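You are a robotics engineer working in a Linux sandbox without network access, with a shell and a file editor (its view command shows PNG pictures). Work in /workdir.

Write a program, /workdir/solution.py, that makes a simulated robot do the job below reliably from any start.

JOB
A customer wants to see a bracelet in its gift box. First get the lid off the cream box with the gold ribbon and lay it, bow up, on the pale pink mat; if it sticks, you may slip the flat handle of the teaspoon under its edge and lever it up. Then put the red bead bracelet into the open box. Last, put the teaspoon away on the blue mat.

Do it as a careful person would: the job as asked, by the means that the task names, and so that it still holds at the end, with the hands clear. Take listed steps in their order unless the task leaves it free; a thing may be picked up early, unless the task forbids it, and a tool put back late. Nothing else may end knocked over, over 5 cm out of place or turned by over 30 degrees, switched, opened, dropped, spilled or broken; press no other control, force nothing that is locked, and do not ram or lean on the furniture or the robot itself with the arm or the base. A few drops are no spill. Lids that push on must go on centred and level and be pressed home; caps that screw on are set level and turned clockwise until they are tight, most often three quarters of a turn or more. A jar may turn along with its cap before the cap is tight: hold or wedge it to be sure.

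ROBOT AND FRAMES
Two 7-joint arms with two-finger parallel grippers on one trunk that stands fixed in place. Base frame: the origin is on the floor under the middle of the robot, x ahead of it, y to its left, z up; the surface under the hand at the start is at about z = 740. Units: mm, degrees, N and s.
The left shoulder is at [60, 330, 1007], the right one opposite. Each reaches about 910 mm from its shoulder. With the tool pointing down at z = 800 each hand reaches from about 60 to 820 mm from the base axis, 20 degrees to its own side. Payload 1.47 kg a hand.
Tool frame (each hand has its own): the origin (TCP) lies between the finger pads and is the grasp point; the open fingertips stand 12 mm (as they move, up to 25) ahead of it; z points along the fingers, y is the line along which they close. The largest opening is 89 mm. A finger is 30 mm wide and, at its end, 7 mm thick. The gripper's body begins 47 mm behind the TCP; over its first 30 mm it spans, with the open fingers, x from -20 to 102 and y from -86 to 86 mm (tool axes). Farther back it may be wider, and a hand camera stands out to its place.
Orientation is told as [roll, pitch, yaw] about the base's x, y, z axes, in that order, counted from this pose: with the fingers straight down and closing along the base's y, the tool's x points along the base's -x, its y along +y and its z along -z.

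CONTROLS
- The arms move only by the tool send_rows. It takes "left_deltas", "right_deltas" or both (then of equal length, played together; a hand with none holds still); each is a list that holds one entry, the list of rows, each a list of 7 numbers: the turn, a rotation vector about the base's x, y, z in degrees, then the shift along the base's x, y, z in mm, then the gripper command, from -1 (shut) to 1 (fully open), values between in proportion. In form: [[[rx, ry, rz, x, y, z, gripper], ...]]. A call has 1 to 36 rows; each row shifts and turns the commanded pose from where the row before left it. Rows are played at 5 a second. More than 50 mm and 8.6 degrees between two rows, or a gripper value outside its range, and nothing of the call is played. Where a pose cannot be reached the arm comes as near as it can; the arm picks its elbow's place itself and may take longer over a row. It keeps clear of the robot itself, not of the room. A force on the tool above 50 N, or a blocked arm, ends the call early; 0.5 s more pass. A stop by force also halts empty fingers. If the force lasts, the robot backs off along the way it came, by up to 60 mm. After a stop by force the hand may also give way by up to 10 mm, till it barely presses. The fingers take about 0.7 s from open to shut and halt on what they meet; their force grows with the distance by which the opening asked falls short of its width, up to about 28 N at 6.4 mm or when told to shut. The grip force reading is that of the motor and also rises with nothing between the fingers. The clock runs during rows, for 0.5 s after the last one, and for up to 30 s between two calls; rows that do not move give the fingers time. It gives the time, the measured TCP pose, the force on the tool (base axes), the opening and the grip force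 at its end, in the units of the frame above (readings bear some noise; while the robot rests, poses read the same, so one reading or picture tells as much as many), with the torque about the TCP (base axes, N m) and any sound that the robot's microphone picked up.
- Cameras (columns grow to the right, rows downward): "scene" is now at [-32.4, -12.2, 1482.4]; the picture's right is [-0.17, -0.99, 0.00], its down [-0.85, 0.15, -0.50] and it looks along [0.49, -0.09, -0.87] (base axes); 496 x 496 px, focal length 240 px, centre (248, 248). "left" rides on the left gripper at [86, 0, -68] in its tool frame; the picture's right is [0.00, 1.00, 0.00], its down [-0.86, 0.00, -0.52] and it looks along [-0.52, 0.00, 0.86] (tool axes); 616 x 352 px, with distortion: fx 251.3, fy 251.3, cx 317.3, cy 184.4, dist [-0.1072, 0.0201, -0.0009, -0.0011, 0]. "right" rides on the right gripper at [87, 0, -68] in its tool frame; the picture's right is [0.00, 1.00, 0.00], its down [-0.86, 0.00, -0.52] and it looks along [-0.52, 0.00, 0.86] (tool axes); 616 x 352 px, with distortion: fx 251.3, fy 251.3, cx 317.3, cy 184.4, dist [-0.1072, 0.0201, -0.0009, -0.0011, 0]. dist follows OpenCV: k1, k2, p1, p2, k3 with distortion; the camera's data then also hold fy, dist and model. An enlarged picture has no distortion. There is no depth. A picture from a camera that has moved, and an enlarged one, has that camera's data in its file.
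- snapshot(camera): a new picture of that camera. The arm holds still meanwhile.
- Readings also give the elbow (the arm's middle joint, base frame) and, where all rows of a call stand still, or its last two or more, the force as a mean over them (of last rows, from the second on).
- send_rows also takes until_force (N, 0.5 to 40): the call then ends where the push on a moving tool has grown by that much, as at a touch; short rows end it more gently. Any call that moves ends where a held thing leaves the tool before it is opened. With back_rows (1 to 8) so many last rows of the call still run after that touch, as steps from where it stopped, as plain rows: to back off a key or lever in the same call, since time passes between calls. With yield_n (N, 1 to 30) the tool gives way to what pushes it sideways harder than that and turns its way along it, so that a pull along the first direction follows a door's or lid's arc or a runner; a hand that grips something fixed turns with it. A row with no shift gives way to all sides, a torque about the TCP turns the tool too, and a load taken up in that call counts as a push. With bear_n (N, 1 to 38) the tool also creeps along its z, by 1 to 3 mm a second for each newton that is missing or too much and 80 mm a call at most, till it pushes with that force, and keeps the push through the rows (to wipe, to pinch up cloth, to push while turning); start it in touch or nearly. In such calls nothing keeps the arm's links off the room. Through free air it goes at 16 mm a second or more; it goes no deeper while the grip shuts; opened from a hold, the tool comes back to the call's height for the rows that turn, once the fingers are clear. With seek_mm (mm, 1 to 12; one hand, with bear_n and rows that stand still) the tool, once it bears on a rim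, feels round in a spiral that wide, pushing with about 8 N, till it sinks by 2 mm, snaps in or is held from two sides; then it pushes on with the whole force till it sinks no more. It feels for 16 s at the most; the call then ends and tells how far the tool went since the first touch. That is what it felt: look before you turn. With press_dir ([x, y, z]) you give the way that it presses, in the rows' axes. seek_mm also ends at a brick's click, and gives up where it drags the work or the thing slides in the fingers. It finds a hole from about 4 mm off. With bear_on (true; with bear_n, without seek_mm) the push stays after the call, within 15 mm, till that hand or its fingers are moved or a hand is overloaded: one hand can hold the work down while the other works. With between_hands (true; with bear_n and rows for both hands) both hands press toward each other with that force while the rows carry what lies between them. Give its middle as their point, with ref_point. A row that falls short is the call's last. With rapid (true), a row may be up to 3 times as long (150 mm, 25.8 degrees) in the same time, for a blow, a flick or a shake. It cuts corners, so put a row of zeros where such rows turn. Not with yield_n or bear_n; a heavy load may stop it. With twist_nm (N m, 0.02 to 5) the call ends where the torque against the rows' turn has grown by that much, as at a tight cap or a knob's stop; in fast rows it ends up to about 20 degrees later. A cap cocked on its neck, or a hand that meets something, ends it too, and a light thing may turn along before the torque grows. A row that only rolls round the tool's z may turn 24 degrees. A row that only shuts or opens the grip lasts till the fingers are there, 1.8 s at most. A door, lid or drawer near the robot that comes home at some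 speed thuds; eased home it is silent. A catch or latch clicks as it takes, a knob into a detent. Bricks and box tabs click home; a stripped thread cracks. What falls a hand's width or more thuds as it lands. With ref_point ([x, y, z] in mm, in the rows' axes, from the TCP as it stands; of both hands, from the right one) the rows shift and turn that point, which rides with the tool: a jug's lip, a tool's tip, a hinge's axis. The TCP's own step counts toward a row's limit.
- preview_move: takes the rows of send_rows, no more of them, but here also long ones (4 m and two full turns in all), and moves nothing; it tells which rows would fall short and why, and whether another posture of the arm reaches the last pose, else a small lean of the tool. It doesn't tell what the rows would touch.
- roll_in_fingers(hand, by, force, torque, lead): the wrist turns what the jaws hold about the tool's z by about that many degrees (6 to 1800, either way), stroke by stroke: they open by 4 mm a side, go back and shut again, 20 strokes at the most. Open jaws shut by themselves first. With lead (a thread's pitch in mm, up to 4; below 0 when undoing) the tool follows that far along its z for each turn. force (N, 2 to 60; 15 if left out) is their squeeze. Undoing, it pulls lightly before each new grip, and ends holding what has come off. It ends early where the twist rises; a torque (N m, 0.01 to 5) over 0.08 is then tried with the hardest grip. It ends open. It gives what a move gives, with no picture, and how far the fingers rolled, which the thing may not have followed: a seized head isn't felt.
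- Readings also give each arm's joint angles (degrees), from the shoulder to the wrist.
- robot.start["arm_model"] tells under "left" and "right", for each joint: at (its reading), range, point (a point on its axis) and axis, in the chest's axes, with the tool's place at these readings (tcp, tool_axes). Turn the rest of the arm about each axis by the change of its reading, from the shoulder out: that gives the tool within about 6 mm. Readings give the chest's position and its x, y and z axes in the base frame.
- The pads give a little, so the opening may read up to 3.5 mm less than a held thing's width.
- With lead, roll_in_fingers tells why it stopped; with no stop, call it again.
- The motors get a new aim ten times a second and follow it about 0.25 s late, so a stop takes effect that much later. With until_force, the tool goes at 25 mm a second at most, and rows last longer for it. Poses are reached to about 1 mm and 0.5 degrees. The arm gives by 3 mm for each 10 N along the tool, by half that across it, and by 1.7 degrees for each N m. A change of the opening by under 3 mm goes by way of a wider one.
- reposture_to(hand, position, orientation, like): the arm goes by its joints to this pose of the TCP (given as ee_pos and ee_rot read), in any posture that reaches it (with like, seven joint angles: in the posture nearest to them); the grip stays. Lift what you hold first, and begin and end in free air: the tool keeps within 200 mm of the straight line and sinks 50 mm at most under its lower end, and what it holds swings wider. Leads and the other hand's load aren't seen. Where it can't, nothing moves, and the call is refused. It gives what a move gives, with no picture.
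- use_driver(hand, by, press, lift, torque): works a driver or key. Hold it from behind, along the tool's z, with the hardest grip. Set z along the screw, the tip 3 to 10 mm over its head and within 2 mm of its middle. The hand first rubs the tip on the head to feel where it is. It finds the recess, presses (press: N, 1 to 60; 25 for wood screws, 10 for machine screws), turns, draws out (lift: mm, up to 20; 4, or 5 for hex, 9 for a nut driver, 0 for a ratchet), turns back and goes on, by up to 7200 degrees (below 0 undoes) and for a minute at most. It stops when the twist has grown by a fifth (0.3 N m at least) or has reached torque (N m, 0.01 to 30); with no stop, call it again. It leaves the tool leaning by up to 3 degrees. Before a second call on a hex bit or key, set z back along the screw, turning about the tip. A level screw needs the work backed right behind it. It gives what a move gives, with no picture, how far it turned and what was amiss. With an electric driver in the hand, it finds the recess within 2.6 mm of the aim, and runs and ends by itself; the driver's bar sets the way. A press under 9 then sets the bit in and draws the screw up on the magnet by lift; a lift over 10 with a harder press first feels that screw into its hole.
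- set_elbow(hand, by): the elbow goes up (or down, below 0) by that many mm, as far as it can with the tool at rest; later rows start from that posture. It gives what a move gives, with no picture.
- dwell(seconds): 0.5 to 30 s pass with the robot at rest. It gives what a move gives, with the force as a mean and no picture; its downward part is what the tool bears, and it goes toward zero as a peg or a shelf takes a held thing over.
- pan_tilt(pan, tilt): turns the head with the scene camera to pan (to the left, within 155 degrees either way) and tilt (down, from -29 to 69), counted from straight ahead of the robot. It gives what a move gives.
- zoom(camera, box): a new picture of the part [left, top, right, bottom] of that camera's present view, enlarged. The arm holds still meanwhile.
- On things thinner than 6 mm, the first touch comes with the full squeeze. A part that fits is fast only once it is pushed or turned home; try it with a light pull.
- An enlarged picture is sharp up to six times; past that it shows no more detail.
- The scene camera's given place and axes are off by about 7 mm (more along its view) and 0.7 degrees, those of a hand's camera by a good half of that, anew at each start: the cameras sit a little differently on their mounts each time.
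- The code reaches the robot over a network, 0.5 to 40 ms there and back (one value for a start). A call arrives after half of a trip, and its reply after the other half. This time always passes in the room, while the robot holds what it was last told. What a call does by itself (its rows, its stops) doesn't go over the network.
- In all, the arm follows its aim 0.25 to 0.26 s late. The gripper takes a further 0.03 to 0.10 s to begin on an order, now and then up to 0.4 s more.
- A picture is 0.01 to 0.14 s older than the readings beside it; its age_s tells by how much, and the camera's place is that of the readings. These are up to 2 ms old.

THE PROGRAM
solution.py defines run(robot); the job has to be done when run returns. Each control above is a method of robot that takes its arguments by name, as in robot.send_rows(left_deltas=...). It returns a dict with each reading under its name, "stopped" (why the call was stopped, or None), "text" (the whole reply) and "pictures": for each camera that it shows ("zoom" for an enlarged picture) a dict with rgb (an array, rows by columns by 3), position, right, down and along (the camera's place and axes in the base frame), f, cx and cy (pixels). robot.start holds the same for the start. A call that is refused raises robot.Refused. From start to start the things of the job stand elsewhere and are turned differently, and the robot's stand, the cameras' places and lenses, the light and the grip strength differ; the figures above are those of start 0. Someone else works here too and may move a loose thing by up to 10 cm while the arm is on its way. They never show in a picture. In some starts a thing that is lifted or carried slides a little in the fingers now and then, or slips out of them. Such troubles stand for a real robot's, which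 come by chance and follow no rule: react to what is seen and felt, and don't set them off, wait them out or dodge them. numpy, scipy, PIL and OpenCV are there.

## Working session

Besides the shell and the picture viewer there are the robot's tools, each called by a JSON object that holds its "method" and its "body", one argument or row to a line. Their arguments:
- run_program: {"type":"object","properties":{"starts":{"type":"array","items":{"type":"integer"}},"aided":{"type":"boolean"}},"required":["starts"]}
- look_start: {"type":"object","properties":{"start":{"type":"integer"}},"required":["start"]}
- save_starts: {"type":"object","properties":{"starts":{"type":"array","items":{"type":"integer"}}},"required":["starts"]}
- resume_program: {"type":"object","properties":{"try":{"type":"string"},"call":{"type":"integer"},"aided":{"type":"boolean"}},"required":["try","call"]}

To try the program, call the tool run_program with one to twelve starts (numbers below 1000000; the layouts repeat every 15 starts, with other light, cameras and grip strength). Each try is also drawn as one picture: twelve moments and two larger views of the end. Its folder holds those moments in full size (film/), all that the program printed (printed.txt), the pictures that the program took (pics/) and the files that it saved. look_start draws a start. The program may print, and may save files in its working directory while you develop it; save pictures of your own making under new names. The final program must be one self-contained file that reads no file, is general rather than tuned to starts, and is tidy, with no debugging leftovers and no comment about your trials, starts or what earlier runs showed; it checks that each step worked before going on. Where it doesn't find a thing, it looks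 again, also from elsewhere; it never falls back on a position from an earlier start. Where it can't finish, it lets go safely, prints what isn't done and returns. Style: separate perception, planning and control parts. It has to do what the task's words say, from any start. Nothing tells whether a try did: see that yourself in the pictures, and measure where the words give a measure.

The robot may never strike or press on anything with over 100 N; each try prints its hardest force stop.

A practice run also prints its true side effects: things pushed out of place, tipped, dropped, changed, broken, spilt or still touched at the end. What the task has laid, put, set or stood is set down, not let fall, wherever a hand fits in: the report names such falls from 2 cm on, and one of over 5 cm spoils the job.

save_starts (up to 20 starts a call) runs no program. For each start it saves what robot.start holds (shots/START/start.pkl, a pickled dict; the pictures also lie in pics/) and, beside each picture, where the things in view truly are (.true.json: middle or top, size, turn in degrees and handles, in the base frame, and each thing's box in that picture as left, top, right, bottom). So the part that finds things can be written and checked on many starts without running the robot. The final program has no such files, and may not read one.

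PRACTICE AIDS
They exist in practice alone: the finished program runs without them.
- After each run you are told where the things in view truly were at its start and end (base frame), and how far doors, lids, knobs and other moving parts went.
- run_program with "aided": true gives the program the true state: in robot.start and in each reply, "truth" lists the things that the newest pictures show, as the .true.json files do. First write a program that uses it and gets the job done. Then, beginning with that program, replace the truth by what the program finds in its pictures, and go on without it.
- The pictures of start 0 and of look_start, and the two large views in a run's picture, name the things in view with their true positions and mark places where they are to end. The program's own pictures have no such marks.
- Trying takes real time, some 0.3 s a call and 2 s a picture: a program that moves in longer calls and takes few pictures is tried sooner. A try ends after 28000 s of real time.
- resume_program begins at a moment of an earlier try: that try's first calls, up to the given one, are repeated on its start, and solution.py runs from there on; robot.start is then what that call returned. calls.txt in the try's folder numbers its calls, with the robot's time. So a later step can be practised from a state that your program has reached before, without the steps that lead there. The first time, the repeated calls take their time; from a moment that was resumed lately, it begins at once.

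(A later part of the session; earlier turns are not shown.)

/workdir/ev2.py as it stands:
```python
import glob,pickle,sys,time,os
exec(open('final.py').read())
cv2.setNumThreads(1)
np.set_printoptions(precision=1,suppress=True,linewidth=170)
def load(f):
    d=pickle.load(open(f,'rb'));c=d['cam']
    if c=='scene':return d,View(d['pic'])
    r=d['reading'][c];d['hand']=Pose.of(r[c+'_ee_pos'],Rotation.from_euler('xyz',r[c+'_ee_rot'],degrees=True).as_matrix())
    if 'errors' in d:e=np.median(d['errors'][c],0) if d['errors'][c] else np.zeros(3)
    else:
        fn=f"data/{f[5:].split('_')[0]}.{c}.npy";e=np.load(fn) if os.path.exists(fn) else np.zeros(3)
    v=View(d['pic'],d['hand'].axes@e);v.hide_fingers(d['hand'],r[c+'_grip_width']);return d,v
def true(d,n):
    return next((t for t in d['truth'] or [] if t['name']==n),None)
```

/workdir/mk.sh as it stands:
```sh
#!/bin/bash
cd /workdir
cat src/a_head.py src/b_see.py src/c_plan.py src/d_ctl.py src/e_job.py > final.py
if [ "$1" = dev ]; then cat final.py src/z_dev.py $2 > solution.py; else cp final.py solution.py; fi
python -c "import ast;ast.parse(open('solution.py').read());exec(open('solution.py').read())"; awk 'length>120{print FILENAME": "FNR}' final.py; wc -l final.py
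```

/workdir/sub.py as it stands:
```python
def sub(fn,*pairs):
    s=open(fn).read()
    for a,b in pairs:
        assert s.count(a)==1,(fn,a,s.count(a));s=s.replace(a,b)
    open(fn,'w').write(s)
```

```bash
cd /workdir && cat src/c_plan.py src/d_ctl.py
```

```text
# ========================================================================================== planning

TRAVEL_Z = DESK_Z + 240                               # the hand goes from place to place above this
CARRY_Z = DESK_Z + 28                                 # a load's underside on its way over the mats
OVER_RIM_Z = RIM_Z + 13                               # a load's underside near the box
BOX_BERTH = 150.0                                     # a load that is this far from the box's middle passes it

LID_BASE = square(LID_SIDE) - LID_SKIRT * UP
RING_BASE = heading(np.arange(0, 360, 30)) * (RING_RADIUS + BEAD_RADIUS) - BEAD_RADIUS * UP
SPOON_BASE = square(1.0) * [SPOON_LENGTH, BOWL_WIDTH, 0] - SPOON_RISE * UP


def azimuth(side, point):
    """The way from this arm's shoulder to the point."""
    return bearing(point - SHOULDERS[side])


def sides_near(point):
    return sorted(SHOULDERS, key=lambda side: level_distance(point, SHOULDERS[side]))


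def wrist_turn(side, pose):
    """How far the hand is turned from the middle of its wrist's range."""
    return HANDED[side] * (pose.yaw - azimuth(side, pose.point)) - 180


def unwound(side, pose):
    """The same pose, its yaw counted within the wrist's range."""
    return replace(pose, yaw=pose.yaw - HANDED[side] * 360 * round(wrist_turn(side, pose) / 360))


def reachable(side, pose, spare=22.0):
    fingers = pose.tool_axes[:, 2]
    wrist = pose.point - WRIST_SETBACK * fingers - SHOULDERS[side]
    stretch = np.hypot(np.linalg.norm(np.cross(wrist, fingers)) - WRIST_OFFSET, wrist @ fingers)
    return stretch < FULL_REACH - spare and abs(wrist_turn(side, pose)) < 165


def posture(side, pose):
    """Joint angles near those that reach the pose with the elbow up."""
    return [-HANDED[side] * azimuth(side, pose.point), 0.0, 0.0, 100.0, 0.0, 70.0, wrist_turn(side, pose)]


def rest_pose(side):
    """High up and out of the scene camera's way."""
    return Pose(SHOULDERS[side] + [260, 0, 170], HANDED[side] * 180)


def drawn_back(pose):
    """The pose, drawn back along the fingers to the height for travelling."""
    return pose.shifted(pose.axes[:, 2] * max(TRAVEL_Z - pose.point[2], 0) / pose.axes[2, 2])


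def lookout(side, point, height):
    """The hand's pose whose camera looks at the point from this height, with the fingers out of its way."""
    away = azimuth(side, point)
    slant = CAMERA_SLANT * ramp(level_distance(point, SHOULDERS[side]), 300, 650)
    hand = Pose(np.zeros(3), away + HANDED[side] * 180, slant * heading(away))
    sight = hand.axes @ rotation([0, 6 - CAMERA_SLANT, 0]) @ -UP
    return drawn_back(hand.shifted(point + sight * height / sight[2] - hand.place(CAMERA_PLACE)))


def pinch(spot, yaw, slant, way):
    """The hand's pose that has the lowest edge of the fingertips level with the spot."""
    tips = Pose(spot + FINGER_HALF_WIDTH * np.sin(np.radians(slant)) * UP, yaw, slant * heading(way))
    return tips.shifted(fingertip_lead(20) * tips.axes[:, 2])


def feasible(side, grasps):
    grasps = [unwound(side, grasp) for grasp in grasps]
    return [grasp for grasp in grasps if reachable(side, grasp) and reachable(side, grasp.shifted(50 * UP))
            and grasp.place(CAMERA_CHIN)[:, 2].min() > RIM_Z + 5]


def lid_grasps(side, lid, twisted=0.0):
    """Pinches across the bow, best first.

    The fingers slant along the bow, away from the shoulder. For a far lid they slant more and are twisted
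    toward the line of the arm. That turns the box along, so what has been `twisted` before counts against it.
    """
    away = azimuth(side, lid.point) - lid.yaw
    grasps = []
    for bow in sorted((BOW_SKEW, BOW_SKEW + 180), key=lambda bow: abs(wrap(away - bow))):
        for twist, slant in ((0, 25), (10, 25), (15, 32), (15, 38), (18, 40)):
            twist = max(twist - twisted, 0)
            way = bow + np.clip(wrap(away - bow), -twist, twist)
            grasps.append(lid.carrying(pinch(slant / 4 * heading(way) + UP, way + 180, slant, way)))
    return feasible(side, grasps)


def ring_grasps(side, ring):
    """Pinches with one finger inside the bracelet and one outside, best first.

    The hand keeps to the robot's side of a bracelet that lies flat, and takes one that leans by its top.
    """
    away = azimuth(side, ring.point)
    grasps = []
    for slant, turn in product((0, 12, 28), (335, 20, 295, 60, 250, 105, 205, 150)):
        yaw = away + HANDED[side] * turn
        beads = ring.place(RING_RADIUS * heading(yaw - HANDED[side] * 90 - ring.yaw))
        grasps.append(pinch(at_height(beads, max(beads[2] - 8, DESK_Z)), yaw, slant, away))
    grasps = feasible(side, grasps)
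    if ring.tilt > 18:
        grasps.sort(key=lambda grasp: grasp.tilt / 4 - grasp.point[2])
    return grasps


def spoon_grasps(side, spoon):
    """Upright pinches across the handle near the spoon's middle, best first: with the camera over the bowl."""
    spot = at_height(spoon.place([-8, 0, 0]), DESK_Z)
    return feasible(side, [pinch(spot, spoon.yaw + turn, 0, 0) for turn in (180, 0)])


def twist_at_bow(lid, hand):
    """By how much the shutting fingers turn the lid."""
    return wrap(lid.relative(hand).yaw - BOW_SKEW, 180)


@dataclass(frozen=True, eq=False)
class Load:
    """A thing in the fingers: its pose in the hand's axes, and the points of its underside in its own."""
    inner: Pose
    base: np.ndarray

    def underside(self, hand):
        return hand.carrying(self.inner).place(self.base)[:, 2].min()

    def raised(self, hand, z):
        """The hand, moved up or down till the load's underside is at this height."""
        return hand.shifted((z - self.underside(hand)) * UP)

    def over(self, hand, point, z):
        """The hand, shifted till the load is over the point with its underside at this height."""
        return self.raised(hand.shifted(point - hand.place(self.inner.point)), z)

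    def level_hand(self, yaw):
        """A hand with this yaw that holds the load level."""
        hand = self.inner.relative(Pose(np.zeros(3)))
        return Pose(np.zeros(3), yaw - hand.yaw).carrying(hand)


def staging_point(box, distance):
    """A place on the robot's side of the box."""
    return box - distance * heading(bearing(box))


def way_clear_of(box, hand, load):
    """The hand's poses that lift a load and, if it is at the box, take it over the rim and away from there."""
    if level_distance(hand.place(load.inner.point), box) > BOX_BERTH - 10:
        return [load.raised(hand, max(CARRY_Z, load.underside(hand) + 20))]
    return [load.raised(hand, max(OVER_RIM_Z, load.underside(hand) + 10)),
            load.over(hand, staging_point(box, BOX_BERTH), OVER_RIM_Z)]


def laying_pose(side, mat, load, yaws):
    """The hand's pose that lays the load level on the mat, with room round it and near the middle.

    `yaws` are the hand's yaws to choose from, the better ones first. None if the mat is out of reach.
    """
    spots = mat.plan.points[::3, ::3][mat.room[::3, ::3] > 5]
    if not len(spots):
        return None
    offside = np.linalg.norm(spots - mat.pose.point, axis=1)
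    hands = [load.level_hand(yaw) for yaw in yaws]
    rooms = [mat.room_at(spots[:, None] + load.base @ hand.carrying(load.inner).axes.T).min(1) for hand in hands]
    merit = np.minimum(rooms, 30) - 0.05 * offside - 0.3 * np.arange(len(hands))[:, None]
    for turn, spot in zip(*np.unravel_index(np.argsort(-merit, axis=None), merit.shape)):
        hand = unwound(side, load.over(hands[turn], spots[spot], MAT_Z))
        if reachable(side, hand, spare=10):
            return hand
    return None


def way_to_box(side, box, hand, load):
    """The hand's poses that take the bracelet to the robot's side of the box, turn it there and raise it."""
    staging = staging_point(box.point, BOX_BERTH + 40)
    swung = replace(hand, yaw=hand.yaw + azimuth(side, staging) - azimuth(side, hand.point))
    boxing = boxing_pose(side, box, load)
    return [load.over(swung, staging, CARRY_Z), load.over(replace(hand, yaw=boxing.yaw), staging, CARRY_Z),
            load.over(boxing, staging_point(box.point, BOX_BERTH - 30), OVER_RIM_Z)]


def boxing_pose(side, box, load):
    """The hand's pose that holds the bracelet over the box. Its slant keeps the fingers off the far wall."""
    away = azimuth(side, box.point)
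    for slant in (28, 32, 36, 40):
        hand = load.over(Pose(np.zeros(3), away + HANDED[side] * 90, slant * heading(away)), box.point, OVER_RIM_Z)
        if reachable(side, hand, spare=12) and reachable(side, load.raised(hand, DESK_Z - 15), spare=12):
            break
    return hand


def is_seated(lid):
    return lid.tilt < 10 and abs(lid.point[2] - LID_SEATED_Z) < 7


def lies_on(mat, pose, base):
    """Whether a thing lies level and wholly on the mat."""
    points = pose.place(base)
    return mat.margin(points) > 3 and abs(points[:, 2].mean() - MAT_Z) < 10 and pose.tilt < 12


def lies_in(box, ring):
    return abs(box.local(ring.point)[:2]).max() < 22 and ring.point[2] < RIM_Z - 18 and ring.tilt < 25


# =========================================================================================== control

ROWS_PER_CALL, ROWS_PER_SECOND = 36, 5
FREE_SPEED, CARRY_SPEED, NEAR_SPEED, TOUCH_SPEED = 200.0, 130.0, 50.0, 15.0       # mm/s
TURN_SPEED = 35.0                                     # degrees/s
EMPTY_OPENING = 3.0


class Mishap(Exception):
    """A try at a step has gone wrong."""


class Arm:
    """One arm and its gripper. A move that is blocked, falls short or loses the load raises Mishap."""

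    def __init__(self, robot, side):
        self.robot, self.side = robot, side
        self.read(robot.start, 0.0)
        self.asked = FULL_OPENING
        self.loaded = False

    def read(self, reply, near_yaw):
        axes = Rotation.from_euler("xyz", reply[f"{self.side}_ee_rot"], degrees=True).as_matrix()
        self.pose = Pose.of(reply[f"{self.side}_ee_pos"], axes, near_yaw)
        self.opening = reply[f"{self.side}_grip_width"]

    def send(self, path, **options):
        """Play the rows that lead through these poses. Returns whether the call was stopped."""
        command = float(np.clip(2 * self.asked / FULL_OPENING - 1, -1, 1))
        rows = [[*Rotation.from_matrix(end.axes @ start.axes.T).as_rotvec(degrees=True).tolist(),
                 *(end.point - start.point).tolist(), command] for start, end in pairwise(path)]
        reply = self.robot.send_rows(**{f"{self.side}_deltas": [rows]}, **options)
        self.read(reply, (path[0].yaw + path[-1].yaw) / 2)
        if self.loaded and self.opening < EMPTY_OPENING:
            self.loaded = False
            raise Mishap("it slipped out of the fingers")
        return reply["stopped"] is not None

    def is_at(self, goal, distance, angle):
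        return all(np.less(self.pose.gap(goal), (distance, angle)))

    def rows_to(self, goal, speed):
        return max(np.divide(self.pose.gap(goal), (speed, TURN_SPEED))) * ROWS_PER_SECOND

    def glide(self, goal, speed):
        count = int(np.clip(np.ceil(self.rows_to(goal, speed) * np.pi / 2), 1, ROWS_PER_CALL))
        shares = (1 - np.cos(np.linspace(0, np.pi, count + 1))) / 2
        if self.send([self.pose.towards(goal, share) for share in shares]):
            raise Mishap(f"the {self.side} arm was stopped on its way")

    def move(self, goal, speed=FREE_SPEED):
        """Go to the pose in a straight line, with a soft start and stop."""
        start = self.pose
        legs = int(self.rows_to(goal, speed) * np.pi / 2 / (ROWS_PER_CALL - 2)) + 1
        for leg in range(1, legs + 1):
            self.glide(start.towards(goal, leg / legs), speed)
        if not self.is_at(goal, 2.5, 2):
            self.glide(goal, speed)
        if not self.is_at(goal, 6, 5):
            raise Mishap(f"the {self.side} arm fell short of its goal")

    def feel(self, goal, force, speed=TOUCH_SPEED):
        """Go slowly toward the pose till the hand meets something with this force. Returns whether it did."""
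        start = self.pose
        legs = int(self.rows_to(goal, speed) / (ROWS_PER_CALL - 4)) + 1
        for leg in range(1, legs + 1):
            end = start.towards(goal, leg / legs)
            count = int(np.clip(np.ceil(self.rows_to(end, speed)), 1, ROWS_PER_CALL))
            if self.send([self.pose.towards(end, share) for share in np.linspace(0, 1, count + 1)], until_force=force):
                return True
        return False

    def grip(self, opening):
        self.asked = opening
        self.send([self.pose] * 2)

    def take(self, widths):
        """Shut the fingers gently on a thing whose width lies between these two."""
        self.grip(widths[1])
        self.grip(0.0)
        self.loaded = widths[0] < self.opening < widths[1]
        if not self.loaded:
            raise Mishap("the fingers missed it")

    def lower_to_touch(self):
        """Lower the hand till it or its load bears on something."""
        if not self.feel(self.pose.shifted((DESK_Z + 15 - self.pose.point[2]) * UP), force=2):
            raise Mishap("nothing was there to set it on")

    def release(self):
        self.loaded = False
        self.grip(self.opening + 10)

    def withdraw(self):
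        """Draw the empty hand back along its fingers to the height for travelling, and open it."""
        if self.pose.point[2] < TRAVEL_Z - 10:
            self.move(drawn_back(self.pose))
        if self.asked < FULL_OPENING:
            self.grip(FULL_OPENING)

    def travel(self, goal):
        """Take the empty hand to a pose high over the desk, and the arm into its elbow-up posture."""
        self.withdraw()
        if self.is_at(goal, 15, 5):
            return
        try:
            reply = self.robot.reposture_to(
                hand=self.side, position=goal.point.tolist(), like=posture(self.side, goal),
                orientation=Rotation.from_matrix(goal.axes).as_euler("xyz", degrees=True).tolist())
            self.read(reply, goal.yaw)
        except self.robot.Refused:
            self.move(goal)
        if not self.is_at(goal, 15, 5):
            raise Mishap(f"the {self.side} arm fell short of its goal")


class Cameras:
    """Takes pictures and hands them on as views. The hand cameras are set right by the fingertips that they see."""

    def __init__(self, robot, arms):
        self.robot = robot
        self.first_views = {name: View(picture) for name, picture in robot.start["pictures"].items()}
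        self.first_hands = {side: arm.pose for side, arm in arms.items()}
        self.mount_errors = {side: [] for side in arms}
        for side, arm in arms.items():
            self.calibrate(arm, self.first_views[side])

    def picture(self, camera, window=None):
        if window is None:
            return self.robot.snapshot(camera=camera)["pictures"][camera]
        return self.robot.zoom(camera=camera, box=window)["pictures"]["zoom"]

    def from_head(self, centre, half):
        return View(self.picture("scene", self.first_views["scene"].window(centre, half)))

    def from_hand(self, arm, centre=None, half=None):
        """The hand camera's whole view, or its enlarged view of so much round the point."""
        window = None
        if centre is not None:
            as_at_first = self.first_hands[arm.side].place(arm.pose.local(centre))
            window = self.first_views[arm.side].window(as_at_first, half)
        errors = self.mount_errors[arm.side]
        view = View(self.picture(arm.side, window), arm.pose.axes @ np.median(errors, axis=0) if errors else 0.0)
        view.hide_fingers(arm.pose, arm.opening)
        return view

    def calibrate(self, arm, view=None):
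        errors = self.mount_errors[arm.side]
        if len(errors) < 3:
            error = mount_error(view or View(self.picture(arm.side)), arm.pose, arm.opening)
            if error is not None:
                errors.append(error)
```

```bash
cd /workdir && cat src/e_job.py src/z_dev.py mk.sh sl.py sub.py ev2.py layouts.txt
```

```text
# =============================================================================================== job

TRIES = 8
HEAD_SURVEYS = ((520, 130), (520, -300))              # together these take in what the hands can reach
HAND_SURVEYS = ((380, 260), (640, 260), (420, 10), (700, 10), (420, -330), (660, -250))


@dataclass(frozen=True, eq=False)
class Thing:
    name: str
    find: Callable
    z: float                                          # the height of its pose as it lies
    size: float                                       # how much round it a close look takes in
    look_from: float = 340.0
    base: np.ndarray = None                           # the points of its underside
    opening: float = 0.0                              # of the fingers as they come down round it
    widths: tuple = ()                                # between which the fingers halt on it


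LID = Thing("lid", find_lid, LID_SEATED_Z - 5, 160, base=LID_BASE, opening=48, widths=(11, 26))
RING = Thing("bracelet", find_ring, DESK_Z + BEAD_RADIUS + 2, 140, base=RING_BASE, opening=32, widths=(6, 21))
SPOON = Thing("spoon", find_spoon, DESK_Z + SPOON_RISE, 170, base=SPOON_BASE, opening=32, widths=(3, 17))
BOX = Thing("open box", find_box, RIM_Z, 160)
PINK_MAT = Thing("pink mat", partial(find_mat, "pink"), MAT_Z, 320, look_from=460)
BLUE_MAT = Thing("blue mat", partial(find_mat, "blue"), MAT_Z, 320, look_from=460)


class GiveUp(Exception):
    """A step can't be done."""


class Job:
    def __init__(self, robot):
        self.robot = robot
        self.arms = {side: Arm(robot, side) for side in SHOULDERS}
        self.cameras = Cameras(robot, self.arms)
        self.places = {}                              # where each thing was last known to be
        self.mats = {}
        self.in_hand = None
        self.poor_grasps = 0
        self.twisted = 0.0                            # how far the box has been turned along with its lid

    # Finding things.

    def rest(self, but=None):
        for arm in self.arms.values():
            if arm is not but:
                arm.travel(rest_pose(arm.side))

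    def go(self, side, pose):
        arm = self.arms[side]
        self.rest(but=arm)
        arm.travel(pose)
        return arm

    def look_down_on(self, side, place, height, half):
        pose = lookout(side, place, height)
        if not reachable(side, pose, spare=10):
            return None
        arm = self.go(side, pose)
        self.cameras.calibrate(arm)
        return self.cameras.from_hand(arm, place, half)

    def surveys(self, z):
        """Wide views of the desk, each with its centre: first from the head, then from the hands."""
        for place in HEAD_SURVEYS:
            self.rest()
            yield self.cameras.from_head(at_height(place, z), 360), at_height(place, z)
        for place in HAND_SURVEYS:
            yield self.look_down_on(sides_near(place)[0], at_height(place, z), 460, 320), at_height(place, z)

    def leads(self, thing):
        """Places where the thing may be, each with the arm that is to take a close look."""
        if thing in self.places:
            yield from product([self.places[thing]], sides_near(self.places[thing]))
        for view, centre in self.surveys(thing.z):
            for seen in thing.find(view, centre, 360, close=False) if view else []:
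                yield seen.pose.point, sides_near(seen.pose.point)[0]

    def locate(self, thing):
        """The thing as it is seen from close above."""
        for place, side in self.leads(thing):
            for _ in range(3):
                place = at_height(place, thing.z)
                view = self.look_down_on(side, place, thing.look_from, thing.size)
                sightings = thing.find(view, place, 110, close=True) if view else []
                if not sightings:
                    break
                aim, place = place, sightings[0].pose.point
                if level_distance(aim, place) < 50:
                    self.places[thing] = place
                    return sightings[0]
        raise GiveUp(f"the {thing.name} is nowhere to be seen")

    def locate_mat(self, thing):
        """The mat as it was first seen, before anything was laid on it, unless it has been moved since."""
        mat = self.locate(thing)
        if thing not in self.mats or level_distance(mat.pose.point, self.mats[thing].pose.point) > 20:
            self.mats[thing] = mat
        return self.mats[thing]

    def spot(self, view, thing, pose):
        """The thing's pose in a view from just above the place where it was."""
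        sightings = thing.find(view, pose.point, 60, close=True)
        if not sightings:
            raise Mishap(f"the {thing.name} is no longer seen where it was")
        self.places[thing] = sightings[0].pose.point
        return sightings[0].pose

    # Handling things.

    def pick(self, thing, pose, grasps_for):
        """Close in on the thing, looking again on the way down, and grip it. Returns the arm and the thing's pose."""
        choices = [(side, grasp) for side in sides_near(pose.point) for grasp in grasps_for(side, pose)]
        if not choices:
            raise GiveUp(f"the {thing.name} is out of reach")
        side, grasp = choices[self.poor_grasps % len(choices)]
        arm = self.go(side, drawn_back(grasp.shifted(85 * UP)))
        arm.asked = thing.opening
        arm.move(grasp.shifted(85 * UP))
        for height in (27, 0):
            pose = self.spot(self.cameras.from_hand(arm), thing, pose)
            grasp = min(grasps_for(side, pose), key=lambda other: sum(grasp.gap(other)), default=None)
            if grasp is None or level_distance(grasp.point, arm.pose.point) > 18 or grasp.gap(arm.pose)[1] > 20:
                raise Mishap(f"the {thing.name} has been moved")
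            self.descend(arm, grasp.shifted(height * UP), touch=height == 0)
        self.in_hand = thing
        try:
            arm.take(thing.widths)
        except Mishap:
            self.poor_grasps += 1
            raise
        return arm, pose

    def descend(self, arm, goal, touch):
        """Bring the open fingers straight down to the pose or, with `touch`, till they bear on what is there."""
        above = goal.shifted((arm.pose.point[2] - goal.point[2]) * UP)
        if not arm.is_at(above, 2.5, 2):
            arm.move(above, NEAR_SPEED)
        met = arm.feel(goal.shifted(-3 * UP), force=2) if touch else arm.feel(goal, force=3.5, speed=25)
        if met and not arm.is_at(goal, 9, 5):
            self.poor_grasps += 1
            raise Mishap("something is in the hand's way")

    def lift(self, arm, load):
        lifted, *onward = way_clear_of(self.places[BOX], arm.pose, load)
        arm.move(lifted, NEAR_SPEED)
        for pose in onward:
            arm.move(pose, CARRY_SPEED)

    def let_go(self, arm):
        """Open the fingers, once what they hold is set down, and draw the hand back."""
        if arm.loaded:
            arm.lower_to_touch()
        if arm.asked == 0:
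            self.places[self.in_hand] = arm.pose.point
            arm.release()
        arm.withdraw()

    def lay_on(self, mat, arm, load, yaws):
        """Carry the load low over the desk till it is just above a free spot of the mat."""
        pose = laying_pose(arm.side, mat, load, yaws)
        if pose is None:
            raise Mishap("no free spot of the mat is within reach")
        arm.move(load.raised(pose, CARRY_Z), CARRY_SPEED)

    # The three steps.

    def lay_lid(self):
        mat = self.locate_mat(PINK_MAT)
        lid = self.locate(LID).pose
        self.places.setdefault(BOX, lid.point)
        arm, lid = self.pick(LID, lid, partial(lid_grasps, twisted=self.twisted))
        twist, seated = twist_at_bow(lid, arm.pose), is_seated(lid)
        if seated:
            self.places[BOX] = lid.point
            self.twisted += abs(twist)
        load = Load(arm.pose.relative(replace(lid, yaw=lid.yaw + twist)), LID.base)
        grasp = arm.pose
        self.lift(arm, load)
        view = self.cameras.from_hand(arm)
        if seated and view.mean(1 - view.pale, lid.place(square(60) - 20 * UP)) > 0.7:
            arm.move(grasp.shifted((arm.pose.point[2] - grasp.point[2]) * UP), CARRY_SPEED)
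            raise Mishap("the box came up with its lid")
        yaws = azimuth(arm.side, mat.pose.point) + 180 + np.array([0, -10, 10, -20, 20])
        load = self.lid_in_hand(view, arm, load)
        arm.move(load.raised(arm.pose, CARRY_Z), NEAR_SPEED)
        self.lay_on(mat, arm, load, yaws)
        self.lay_on(mat, arm, self.lid_in_hand(self.cameras.from_hand(arm), arm, load), yaws)
        self.let_go(arm)
        lid = self.locate(LID).pose
        if not lies_on(self.locate_mat(PINK_MAT), lid, LID.base):
            raise Mishap("the lid doesn't lie wholly and flat on the mat")

    @staticmethod
    def lid_in_hand(view, arm, load):
        seen = fit_lid(view, [arm.pose.carrying(load.inner)], tilted=True)
        return replace(load, inner=arm.pose.relative(seen.pose)) if seen.score > 0.6 else load

    def box_bracelet(self):
        box, ring = self.locate(BOX).pose, self.locate(RING).pose
        if lies_in(box, ring):
            return
        arm, ring = self.pick(RING, ring, ring_grasps)
        load = Load(arm.pose.relative(ring), RING.base)
        self.lift(arm, load)
        for waiting in way_to_box(arm.side, box, arm.pose, load):
            arm.move(waiting, CARRY_SPEED)
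        try:
            self.lower_into_box(arm, self.centre_over_box(arm, load, box))
        except Mishap:
            if arm.loaded:
                arm.move(load.raised(arm.pose, OVER_RIM_Z), NEAR_SPEED)
                arm.move(waiting, CARRY_SPEED)
            raise
        self.let_go(arm)
        if not lies_in(self.locate(BOX).pose, self.locate(RING).pose):
            raise Mishap("the bracelet doesn't lie in the box")

    def centre_over_box(self, arm, load, box):
        """Steer the bracelet over the middle of the box by sight. Returns how it sits in the fingers."""
        for _ in range(5):
            view = self.cameras.from_hand(arm)
            seen = fit_ring(view, arm.pose.carrying(load.inner))
            if seen.score < 0.3:
                raise Mishap("the bracelet isn't seen in the fingers")
            load = replace(load, inner=arm.pose.relative(seen.pose))
            box = self.spot(view, BOX, box)
            goal = boxing_pose(arm.side, box, load)
            arrived = arm.is_at(goal, 10, 6)
            arm.move(goal, CARRY_SPEED)
            if arrived:
                return load
        raise Mishap("the bracelet doesn't come to rest over the box")

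    @staticmethod
    def lower_into_box(arm, load):
        """Set the bracelet's low side on the box's floor, then swing the rest of it down in the fingers."""
        arm.feel(load.raised(arm.pose, DESK_Z - 15), force=3, speed=20)
        if load.underside(arm.pose) > DESK_Z + 20:
            raise Mishap("the bracelet caught on the box's rim")
        arm.loaded = False
        arm.feel(arm.pose.shifted(-2 * RING_RADIUS * np.sin(np.radians(arm.pose.tilt - 10)) * UP), force=10)

    def put_spoon_away(self):
        mat = self.locate_mat(BLUE_MAT)
        arm, spoon = self.pick(SPOON, self.locate(SPOON).pose, spoon_grasps)
        load = Load(arm.pose.relative(spoon), SPOON.base)
        self.lift(arm, load)
        self.lay_on(mat, arm, load, arm.pose.yaw + np.array(sorted(range(-90, 91, 15), key=abs)))
        self.let_go(arm)
        spoon = self.locate(SPOON).pose
        if not lies_on(self.locate_mat(BLUE_MAT), spoon, SPOON.base):
            raise Mishap("the spoon doesn't lie wholly on the mat")

    def carry_out(self, step):
        """Try a step till it has worked, each time from empty hands."""
        self.poor_grasps = 0
        for left in reversed(range(TRIES)):
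            try:
                for arm in self.arms.values():
                    self.let_go(arm)
                return step()
            except (Mishap, self.robot.Refused) as mishap:
                if not left:
                    raise GiveUp(mishap) from mishap
                print(f"Trying again: {mishap}.")


def run(robot):
    job = Job(robot)
    steps = [("lay the lid on the pink mat", job.lay_lid),
             ("put the bracelet into the box", job.box_bracelet),
             ("put the spoon on the blue mat", job.put_spoon_away),
             ("take the hands away", job.rest)]
    for done, (_, step) in enumerate(steps):
        try:
            job.carry_out(step)
        except GiveUp as reason:
            print(f"Not done: {'; '.join(words for words, _ in steps[done:3] or steps[3:])} ({reason}).")
            try:
                job.carry_out(job.rest)
            except GiveUp as reason:
                print(f"The hands are not clear ({reason}).")
            return
    print("The lid is on the pink mat, the bracelet in the box and the spoon on the blue mat.")


# ---- dev wrapper
import pickle, os, time, builtins, traceback, inspect
np.set_printoptions(precision=1,suppress=True,linewidth=200)
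_run=run
class Spy:
    def __init__(s,robot):
        s.r=robot;s.Refused=robot.Refused;s.start=dict(robot.start);s.last=robot.start;s.truth={};s.n=0;s.calls=0
        if not s.start.get('pictures') or len(s.start['pictures'])<3:
            s.start['pictures']={c:robot.snapshot(camera=c)['pictures'][c] for c in('scene','left','right')}
        s.id='%x_%s'%(int(abs(sum(robot.start['left_ee_pos'])*10+s.start['pictures']['scene']['position'][0]*1e4+s.start['pictures']['scene']['rgb'].sum())),os.urandom(2).hex())
        s.f=open(f'/workdir/data/{s.id}.log','w');s.note(robot.start);s.job=None
    def log(s,*a): builtins.print(*a,file=s.f,flush=True)
    def note(s,r):
        for t in r.get('truth') or []:
            o=s.truth.get(t['name'])
            if o and 'stopper' not in t['name'] and not t['name'].endswith('bead') and (np.linalg.norm(np.subtract(o['centre'],t['centre']))>3 or abs(wrap((o.get('yaw') or 0)-(t.get('yaw') or 0)))>3):
                s.log('    true',t['name'],t['centre'],t.get('yaw'),'tilt',t.get('tilt'))
            s.truth[t['name']]=t
    def where(s):
        return '.'.join(f.function for f in inspect.stack(0)[2:12][::-1] if f.function in set(dir(Job))|set(dir(Arm))|{'calibrate'} and f.function not in('carry_out','send','glide'))
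    def __getattr__(s,k):
        def call(**kw):
            w=s.where()
            try:r=getattr(s.r,k)(**kw)
            except s.Refused as e:s.log('REFUSED',w,k,str(e)[:200]);raise
            s.calls+=1
            if k in('snapshot','zoom'):
                c=kw['camera'];s.n+=1;s.note(r);p=r['pictures']['zoom' if k=='zoom' else c]
                s.log(s.calls,'PIC',s.n,c,k,w)
                if not w.endswith('calibrate'):
                    pickle.dump(dict(pic=p,cam=c,tag=w,truth=r.get('truth'),all=dict(s.truth),errors=s.job and s.job.cameras.mount_errors,reading={h:{a:b for a,b in s.last.items() if a.startswith(h)} for h in('left','right')}),open(f'/workdir/data/{s.id}_{s.n:02d}_{w.replace(".","-")}.pkl','wb'))
< truncated lines 320-422 >
...9.0, 24.0, 2.0] 95.0 0 [744.0, 746.0] 
    measuring jug [460.0, 490.0, 812.0] [173.0, 120.0, 145.0] 30.0 0 [740.0, 885.0] [[529.0, 530.0, 820.0]]
    pink bead mat [388.0, -348.0, 742.0] [325.0, 275.0, 4.0] 89.0 0 [740.0, 744.0] 
    purple bracelet [630.0, 245.0, 852.0] [9.0, 76.0, 74.0] 90.0 0 [815.0, 889.0] 
    red stock bracelet [453.0, 275.0, 744.0] [78.0, 78.0, 13.0] -56.0 0 [738.0, 751.0] 
    spring bead stopper [396.0, -77.0, 749.0] [36.0, 16.0, 10.0] 45.0 0 [744.0, 754.0] 
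    spring bead stopper [437.0, -24.0, 749.0] [36.0, 16.0, 10.0] 80.0 0 [744.0, 754.0] 
    teal bead jar [600.0, 400.0, 776.0] [56.0, 56.0, 72.0] 90.0 0 [740.0, 812.0] 
    teal jar cap [600.0, 400.0, 809.0] [57.0, 57.0, 11.0] 90.0 0 [804.0, 815.0] 
== 2 [-6.1, 41.8] [424.7, 184.4, 1009.3] [417.8, -199.0, 1049.0] [ -12.6   -9.6 1508.3] 198.5
    bead spoon [466.0, 212.0, 747.0] [140.0, 29.0, 14.0] 23.0 0 [740.0, 754.0] [[448.0, 205.0, 747.0]]
    blue bead mat [558.0, -32.0, 742.0] [360.0, 245.0, 4.0] 89.0 0 [740.0, 744.0] 
    box lid [790.0, 0.0, 782.0] [109.0, 109.0, 52.0] 90.0 0 [756.0, 808.0] 
    gift box [790.0, 0.0, 761.0] [101.0, 101.0, 42.0] 90.0 0 [740.0, 782.0] 
    long ruler [520.0, -31.0, 745.0] [319.0, 24.0, 2.0] 95.0 0 [744.0, 746.0] 
    measuring jug [660.0, 440.0, 812.0] [173.0, 120.0, 145.0] 30.0 0 [740.0, 885.0] [[729.0, 480.0, 820.0]]
    pink bead mat [588.0, -398.0, 742.0] [325.0, 275.0, 4.0] 89.0 0 [740.0, 744.0] 
    purple bracelet [830.0, 195.0, 852.0] [9.0, 76.0, 74.0] 90.0 0 [815.0, 889.0] 
    red stock bracelet [605.0, 228.0, 744.0] [78.0, 78.0, 13.0] -107.0 0 [738.0, 751.0] 
    short ruler [500.0, -385.0, 745.0] [222.0, 24.0, 2.0] 88.0 0 [744.0, 746.0] 
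    spring bead stopper [596.0, -127.0, 749.0] [36.0, 16.0, 10.0] 45.0 0 [744.0, 754.0] 
    spring bead stopper [637.0, -74.0, 749.0] [36.0, 16.0, 10.0] 80.0 0 [744.0, 754.0] 
== 3 [-5.9, 52.8] [423.6, 186.4, 1051.7] [438.3, -149.0, 1029.8] [ -23.2   -8.2 1491.9] 194.7
    bead spoon [476.0, 260.0, 747.0] [140.0, 29.0, 14.0] 29.0 0 [740.0, 754.0] [[459.0, 251.0, 747.0]]
    blue bead mat [558.0, 18.0, 742.0] [360.0, 245.0, 4.0] 89.0 0 [740.0, 744.0] 
    box lid [790.0, 50.0, 782.0] [109.0, 109.0, 52.0] 90.0 0 [756.0, 808.0] 
    gift box [790.0, 50.0, 761.0] [101.0, 101.0, 42.0] 90.0 0 [740.0, 782.0] 
    long ruler [520.0, 19.0, 745.0] [319.0, 24.0, 2.0] 95.0 0 [744.0, 746.0] 
    measuring jug [660.0, 490.0, 812.0] [173.0, 120.0, 145.0] 30.0 0 [740.0, 885.0] [[729.0, 530.0, 820.0]]
    pink bead mat [588.0, -348.0, 742.0] [325.0, 275.0, 4.0] 89.0 0 [740.0, 744.0] 
    red stock bracelet [716.0, 266.0, 744.0] [78.0, 78.0, 13.0] -22.0 0 [738.0, 751.0] 
    short ruler [500.0, -335.0, 745.0] [222.0, 24.0, 2.0] 88.0 0 [744.0, 746.0] 
    spring bead stopper [596.0, -77.0, 749.0] [36.0, 16.0, 10.0] 45.0 0 [744.0, 754.0] 
    spring bead stopper [637.0, -24.0, 749.0] [36.0, 16.0, 10.0] 80.0 0 [744.0, 754.0] 
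== 4 [-10.2, 53.5] [357.0, 160.5, 1091.3] [372.5, -120.9, 1093.9] [ -24.8  -13.9 1491. ] 189.5
    bead spoon [430.0, 291.0, 747.0] [140.0, 29.0, 14.0] 10.0 0 [740.0, 754.0] [[411.0, 288.0, 747.0]]
    blue bead mat [508.0, 18.0, 742.0] [360.0, 245.0, 4.0] 89.0 0 [740.0, 744.0] 
    box lid [740.0, 50.0, 782.0] [109.0, 109.0, 52.0] 90.0 0 [756.0, 808.0] 
    gift box [740.0, 50.0, 761.0] [101.0, 101.0, 42.0] 90.0 0 [740.0, 782.0] 
    long ruler [470.0, 18.0, 745.0] [319.0, 24.0, 2.0] 95.0 0 [744.0, 746.0] 
    pink bead mat [538.0, -348.0, 742.0] [325.0, 275.0, 4.0] 89.0 0 [740.0, 744.0] 
    red stock bracelet [659.0, 259.0, 744.0] [78.0, 78.0, 13.0] -85.0 0 [738.0, 751.0] 
    short ruler [450.0, -335.0, 745.0] [222.0, 24.0, 2.0] 88.0 0 [744.0, 746.0] 
    spring bead stopper [546.0, -77.0, 749.0] [36.0, 16.0, 10.0] 45.0 0 [744.0, 754.0] 
    spring bead stopper [587.0, -24.0, 749.0] [36.0, 16.0, 10.0] 80.0 0 [744.0, 754.0] 
== 5 [-14.9, 53.8] [412.2, 210.8, 1069.9] [446.9, -119.8, 1003.5] [ -26.5  -20.  1490.5] 185.3
    bead spoon [503.0, 260.0, 747.0] [140.0, 29.0, 14.0] -178.0 0 [740.0, 754.0] [[522.0, 261.0, 747.0]]
    blue bead mat [558.0, 18.0, 742.0] [360.0, 245.0, 4.0] 89.0 0 [740.0, 744.0] 
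    box lid [790.0, 50.0, 782.0] [109.0, 109.0, 52.0] 90.0 0 [756.0, 808.0] 
    gift box [790.0, 50.0, 761.0] [101.0, 101.0, 42.0] 90.0 0 [740.0, 782.0] 
    long ruler [520.0, 18.0, 745.0] [319.0, 24.0, 2.0] 95.0 0 [744.0, 746.0] 
    measuring jug [660.0, 490.0, 812.0] [173.0, 120.0, 145.0] 30.0 0 [740.0, 885.0] [[730.0, 530.0, 820.0]]
    pink bead mat [588.0, -348.0, 742.0] [325.0, 275.0, 4.0] 88.0 0 [740.0, 744.0] 
    red stock bracelet [632.0, 258.0, 744.0] [78.0, 78.0, 13.0] 6.0 0 [738.0, 751.0] 
    short ruler [500.0, -336.0, 745.0] [222.0, 24.0, 2.0] 88.0 0 [744.0, 746.0] 
    spring bead stopper [596.0, -77.0, 749.0] [36.0, 16.0, 10.0] 45.0 0 [744.0, 754.0] 
    spring bead stopper [637.0, -24.0, 749.0] [36.0, 16.0, 10.0] 80.0 0 [744.0, 754.0] 
== 6 [-6.1, 41.0] [402.6, 228.6, 1102.7] [495.2, -97.3, 1046.7] [ -12.1   -9.7 1509.5] 242.3
    bead spoon [505.0, 307.0, 747.0] [140.0, 29.0, 14.0] -160.0 0 [740.0, 754.0] [[523.0, 314.0, 747.0]]
    blue bead mat [558.0, 68.0, 742.0] [360.0, 245.0, 4.0] 89.0 0 [740.0, 744.0] 
    box lid [790.0, 100.0, 782.0] [109.0, 109.0, 52.0] 90.0 0 [756.0, 808.0] 
    gift box [790.0, 100.0, 761.0] [101.0, 101.0, 42.0] 90.0 0 [740.0, 782.0] 
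    long ruler [520.0, 69.0, 745.0] [319.0, 24.0, 2.0] 95.0 0 [744.0, 746.0] 
    pink bead mat [588.0, -298.0, 742.0] [325.0, 275.0, 4.0] 89.0 0 [740.0, 744.0] 
    red stock bracelet [680.0, 310.0, 744.0] [78.0, 78.0, 13.0] 90.0 0 [738.0, 751.0] 
    short ruler [500.0, -285.0, 745.0] [222.0, 24.0, 2.0] 88.0 0 [744.0, 746.0] 
    spring bead stopper [596.0, -27.0, 749.0] [36.0, 16.0, 10.0] 45.0 0 [744.0, 754.0] 
    spring bead stopper [637.0, 26.0, 749.0] [36.0, 16.0, 10.0] 80.0 0 [744.0, 754.0] 
== 7 [-1.7, 54.1] [448.3, 287.9, 1041.4] [446.9, -120.4, 1006.5] [ -24.2   -2.4 1490.1] 240.0
    bead spoon [394.0, 329.0, 747.0] [140.0, 29.0, 14.0] 140.0 0 [740.0, 754.0] [[409.0, 317.0, 747.0]]
    blue bead mat [508.0, 68.0, 742.0] [360.0, 245.0, 4.0] 89.0 0 [740.0, 744.0] 
    box lid [740.0, 100.0, 782.0] [109.0, 109.0, 52.0] 90.0 0 [756.0, 808.0] 
    bracelet arm [780.0, 270.0, 810.0] [150.0, 80.0, 140.0] 90.0 0 [740.0, 880.0] 
    far bead box lid [829.0, -110.0, 778.0] None None None None [[899.0, -199.0, 776.0]]
    gift box [740.0, 100.0, 761.0] [101.0, 101.0, 42.0] 90.0 0 [740.0, 782.0] 
    long ruler [470.0, 68.0, 745.0] [319.0, 24.0, 2.0] 95.0 0 [744.0, 746.0] 
    measuring jug [610.0, 540.0, 812.0] [173.0, 120.0, 145.0] 30.0 0 [740.0, 885.0] [[680.0, 580.0, 820.0]]
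    pink bead mat [538.0, -298.0, 742.0] [325.0, 275.0, 4.0] 88.0 0 [740.0, 744.0] 
    purple bracelet [780.0, 295.0, 852.0] [9.0, 76.0, 74.0] 90.0 0 [815.0, 889.0] 
    red stock bracelet [645.0, 329.0, 744.0] [78.0, 78.0, 13.0] 101.0 0 [738.0, 751.0] 
    short ruler [450.0, -286.0, 745.0] [222.0, 24.0, 2.0] 88.0 0 [744.0, 746.0] 
    spring bead stopper [546.0, -27.0, 749.0] [36.0, 16.0, 10.0] 45.0 0 [744.0, 754.0] 
    spring bead stopper [587.0, 26.0, 749.0] [36.0, 16.0, 10.0] 80.0 0 [744.0, 754.0] 
    teal bead jar [750.0, 450.0, 776.0] [56.0, 56.0, 72.0] 90.0 0 [740.0, 812.0] 
    teal jar cap [750.0, 450.0, 809.0] [57.0, 57.0, 11.0] 90.0 0 [804.0, 815.0] 
== 8 [-0.8, 43.0] [381.4, 262.1, 1063.1] [451.2, -103.4, 1042.1] [-1.3200e+01 -1.2000e+00  1.5063e+03] 206.8
    bead spoon [400.0, 350.0, 747.0] [140.0, 29.0, 14.0] -10.0 0 [740.0, 754.0] [[381.0, 353.0, 747.0]]
    blue bead mat [508.0, 68.0, 742.0] [360.0, 245.0, 4.0] 89.0 0 [740.0, 744.0] 
    box lid [740.0, 100.0, 782.0] [109.0, 109.0, 52.0] 90.0 0 [756.0, 808.0] 
    gift box [740.0, 100.0, 761.0] [101.0, 101.0, 42.0] 90.0 0 [740.0, 782.0] 
    long ruler [470.0, 68.0, 745.0] [319.0, 24.0, 2.0] 95.0 0 [744.0, 746.0] 
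    measuring jug [610.0, 540.0, 812.0] [173.0, 120.0, 145.0] 30.0 0 [740.0, 885.0] [[680.0, 580.0, 820.0]]
    pink bead mat [538.0, -298.0, 742.0] [325.0, 275.0, 4.0] 88.0 0 [740.0, 744.0] 
    red stock bracelet [639.0, 322.0, 744.0] [78.0, 78.0, 13.0] -81.0 0 [738.0, 751.0] 
    short ruler [450.0, -286.0, 745.0] [222.0, 24.0, 2.0] 88.0 0 [744.0, 746.0] 
    spring bead stopper [546.0, -27.0, 749.0] [36.0, 16.0, 10.0] 45.0 0 [744.0, 754.0] 
    spring bead stopper [587.0, 26.0, 749.0] [36.0, 16.0, 10.0] 80.0 0 [744.0, 754.0] 
== 9 [-4.1, 54.5] [425.9, 180.5, 1050.7] [452.0, -98.8, 1001.0] [ -24.8   -5.5 1489.6] 212.0
    bead spoon [520.0, 270.0, 747.0] [140.0, 29.0, 14.0] 90.0 0 [740.0, 754.0] [[520.0, 251.0, 747.0]]
    blue bead mat [558.0, 18.0, 742.0] [360.0, 245.0, 4.0] 89.0 0 [740.0, 744.0] 
    box lid [790.0, 50.0, 782.0] [109.0, 109.0, 52.0] 90.0 0 [756.0, 808.0] 
    gift box [790.0, 50.0, 761.0] [101.0, 101.0, 42.0] 90.0 0 [740.0, 782.0] 
    long ruler [520.0, 18.0, 745.0] [319.0, 24.0, 2.0] 95.0 0 [744.0, 746.0] 
    pink bead mat [588.0, -348.0, 742.0] [325.0, 275.0, 4.0] 88.0 0 [740.0, 744.0] 
    red stock bracelet [647.0, 272.0, 744.0] [78.0, 78.0, 13.0] 36.0 0 [738.0, 751.0] 
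    short ruler [500.0, -336.0, 745.0] [222.0, 24.0, 2.0] 88.0 0 [744.0, 746.0] 
    spring bead stopper [596.0, -77.0, 749.0] [36.0, 16.0, 10.0] 45.0 0 [744.0, 754.0] 
    spring bead stopper [637.0, -24.0, 749.0] [36.0, 16.0, 10.0] 80.0 0 [744.0, 754.0] 
== 10 [-5.2, 41.7] [446.9, 243.5, 1023.8] [449.1, -111.1, 1050.6] [ -12.5   -8.1 1508.3] 220.1
    bead spoon [552.0, 272.0, 747.0] [140.0, 29.0, 14.0] -143.0 0 [740.0, 754.0] [[567.0, 284.0, 747.0]]
    blue bead mat [558.0, 18.0, 742.0] [360.0, 245.0, 4.0] 89.0 0 [740.0, 744.0] 
    box lid [790.0, 50.0, 782.0] [109.0, 109.0, 52.0] 90.0 0 [756.0, 808.0] 
    gift box [790.0, 50.0, 761.0] [101.0, 101.0, 42.0] 90.0 0 [740.0, 782.0] 
    long ruler [520.0, 18.0, 745.0] [319.0, 24.0, 2.0] 95.0 0 [744.0, 746.0] 
    measuring jug [660.0, 490.0, 812.0] [173.0, 120.0, 145.0] 30.0 0 [740.0, 885.0] [[730.0, 530.0, 820.0]]
    pink bead mat [588.0, -348.0, 742.0] [325.0, 275.0, 4.0] 88.0 0 [740.0, 744.0] 
    purple bracelet [830.0, 245.0, 852.0] [9.0, 76.0, 74.0] 90.0 0 [815.0, 889.0] 
    red stock bracelet [724.0, 258.0, 744.0] [78.0, 78.0, 13.0] -96.0 0 [738.0, 751.0] 
    short ruler [500.0, -336.0, 745.0] [222.0, 24.0, 2.0] 88.0 0 [744.0, 746.0] 
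    spring bead stopper [596.0, -77.0, 749.0] [36.0, 16.0, 10.0] 45.0 0 [744.0, 754.0] 
    spring bead stopper [637.0, -24.0, 749.0] [36.0, 16.0, 10.0] 80.0 0 [744.0, 754.0] 
    teal jar cap [800.0, 400.0, 809.0] [57.0, 57.0, 11.0] 90.0 0 [804.0, 815.0] 
== 11 [-10.6, 48.0] [410.3, 214.0, 1030.9] [449.1, -111.7, 1042.6] [ -19.2  -15.5 1498.7] 221.5
    bead spoon [486.0, 234.0, 747.0] [140.0, 29.0, 14.0] -4.0 0 [740.0, 754.0] [[467.0, 235.0, 747.0]]
    blue bead mat [558.0, 18.0, 742.0] [360.0, 245.0, 4.0] 89.0 0 [740.0, 744.0] 
    box lid [790.0, 50.0, 782.0] [109.0, 109.0, 52.0] 90.0 0 [756.0, 808.0] 
    gift box [790.0, 50.0, 761.0] [101.0, 101.0, 42.0] 90.0 0 [740.0, 782.0] 
    long ruler [520.0, 18.0, 745.0] [319.0, 24.0, 2.0] 95.0 0 [744.0, 746.0] 
    measuring jug [660.0, 490.0, 812.0] [173.0, 120.0, 145.0] 30.0 0 [740.0, 885.0] [[730.0, 530.0, 820.0]]
    pink bead mat [588.0, -348.0, 742.0] [325.0, 275.0, 4.0] 88.0 0 [740.0, 744.0] 
    red stock bracelet [707.0, 272.0, 744.0] [78.0, 78.0, 13.0] -25.0 0 [738.0, 751.0] 
    short ruler [500.0, -336.0, 745.0] [222.0, 24.0, 2.0] 88.0 0 [744.0, 746.0] 
    spring bead stopper [596.0, -77.0, 749.0] [36.0, 16.0, 10.0] 45.0 0 [744.0, 754.0] 
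    spring bead stopper [637.0, -24.0, 749.0] [36.0, 16.0, 10.0] 80.0 0 [744.0, 754.0] 
== 12 [-12.3, 50.7] [427.3, 177.2, 1055.0] [377.1, -105.6, 1092.6] [ -22.4  -17.4 1494.8] 194.3
    bead spoon [546.0, 274.0, 747.0] [140.0, 29.0, 14.0] 134.0 0 [740.0, 754.0] [[560.0, 260.0, 747.0]]
    blue bead mat [558.0, 18.0, 742.0] [360.0, 245.0, 4.0] 89.0 0 [740.0, 744.0] 
    box lid [790.0, 50.0, 782.0] [109.0, 109.0, 52.0] 90.0 0 [756.0, 808.0] 
    gift box [790.0, 50.0, 761.0] [101.0, 101.0, 42.0] 90.0 0 [740.0, 782.0] 
    long ruler [520.0, 18.0, 745.0] [319.0, 24.0, 2.0] 95.0 0 [744.0, 746.0] 
    pink bead mat [588.0, -348.0, 742.0] [325.0, 275.0, 4.0] 88.0 0 [740.0, 744.0] 
    red stock bracelet [720.0, 280.0, 744.0] [78.0, 78.0, 13.0] -109.0 0 [738.0, 751.0] 
    short ruler [500.0, -336.0, 745.0] [222.0, 24.0, 2.0] 88.0 0 [744.0, 746.0] 
    spring bead stopper [596.0, -77.0, 749.0] [36.0, 16.0, 10.0] 45.0 0 [744.0, 754.0] 
    spring bead stopper [637.0, -24.0, 749.0] [36.0, 16.0, 10.0] 80.0 0 [744.0, 754.0] 
== 13 [-2.8, 44.8] [414.9, 205.4, 1028.7] [380.8, -91.6, 1069.8] [ -14.8   -4.3 1503.6] 193.8
    bead spoon [520.0, 270.0, 747.0] [140.0, 29.0, 14.0] 90.0 0 [740.0, 754.0] [[520.0, 251.0, 747.0]]
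    blue bead mat [558.0, 18.0, 742.0] [360.0, 245.0, 4.0] 89.0 0 [740.0, 744.0] 
    box lid [790.0, 50.0, 782.0] [109.0, 109.0, 52.0] 90.0 0 [756.0, 808.0] 
    gift box [790.0, 50.0, 761.0] [101.0, 101.0, 42.0] 90.0 0 [740.0, 782.0] 
    long ruler [520.0, 18.0, 745.0] [319.0, 24.0, 2.0] 95.0 0 [744.0, 746.0] 
    measuring jug [660.0, 490.0, 812.0] [173.0, 120.0, 145.0] 30.0 0 [740.0, 885.0] [[730.0, 530.0, 820.0]]
    pink bead mat [588.0, -348.0, 742.0] [325.0, 275.0, 4.0] 88.0 0 [740.0, 744.0] 
    red stock bracelet [635.0, 271.0, 744.0] [78.0, 78.0, 13.0] -76.0 0 [738.0, 751.0] 
    short ruler [500.0, -336.0, 745.0] [222.0, 24.0, 2.0] 88.0 0 [744.0, 746.0] 
    spring bead stopper [596.0, -77.0, 749.0] [36.0, 16.0, 10.0] 45.0 0 [744.0, 754.0] 
    spring bead stopper [637.0, -24.0, 749.0] [36.0, 16.0, 10.0] 80.0 0 [744.0, 754.0] 
== 14 [-9.4, 62.7] [403.3, 227.4, 1067.0] [520.1, -87.5, 1009.2] [ -34.   -11.3 1475.9] 192.2
    bead spoon [413.0, 338.0, 747.0] [140.0, 29.0, 14.0] 7.0 0 [740.0, 754.0] [[394.0, 336.0, 747.0]]
    blue bead mat [508.0, 68.0, 742.0] [360.0, 245.0, 4.0] 89.0 0 [740.0, 744.0] 
    box lid [740.0, 100.0, 782.0] [109.0, 109.0, 52.0] 90.0 0 [756.0, 808.0] 
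    far bead box [829.0, -109.0, 758.0] [175.0, 262.0, 36.0] 90.0 0 [740.0, 776.0] 
    far bead box lid [829.0, -110.0, 778.0] None None None None [[899.0, -199.0, 776.0]]
    gift box [740.0, 100.0, 761.0] [101.0, 101.0, 42.0] 90.0 0 [740.0, 782.0] 
    long ruler [470.0, 68.0, 745.0] [319.0, 24.0, 2.0] 95.0 0 [744.0, 746.0] 
    measuring jug [610.0, 540.0, 812.0] [173.0, 120.0, 145.0] 30.0 0 [740.0, 885.0] [[679.0, 580.0, 820.0]]
    pink bead mat [538.0, -298.0, 742.0] [325.0, 275.0, 4.0] 89.0 0 [740.0, 744.0] 
    purple bracelet [780.0, 295.0, 852.0] [9.0, 76.0, 74.0] 90.0 0 [815.0, 889.0] 
    red stock bracelet [557.0, 317.0, 744.0] [78.0, 78.0, 13.0] 147.0 0 [738.0, 751.0] 
    short ruler [450.0, -285.0, 745.0] [222.0, 24.0, 2.0] 88.0 0 [744.0, 746.0] 
    spring bead stopper [546.0, -27.0, 749.0] [36.0, 16.0, 10.0] 45.0 0 [744.0, 754.0] 
    spring bead stopper [587.0, 26.0, 749.0] [36.0, 16.0, 10.0] 80.0 0 [744.0, 754.0] 
```

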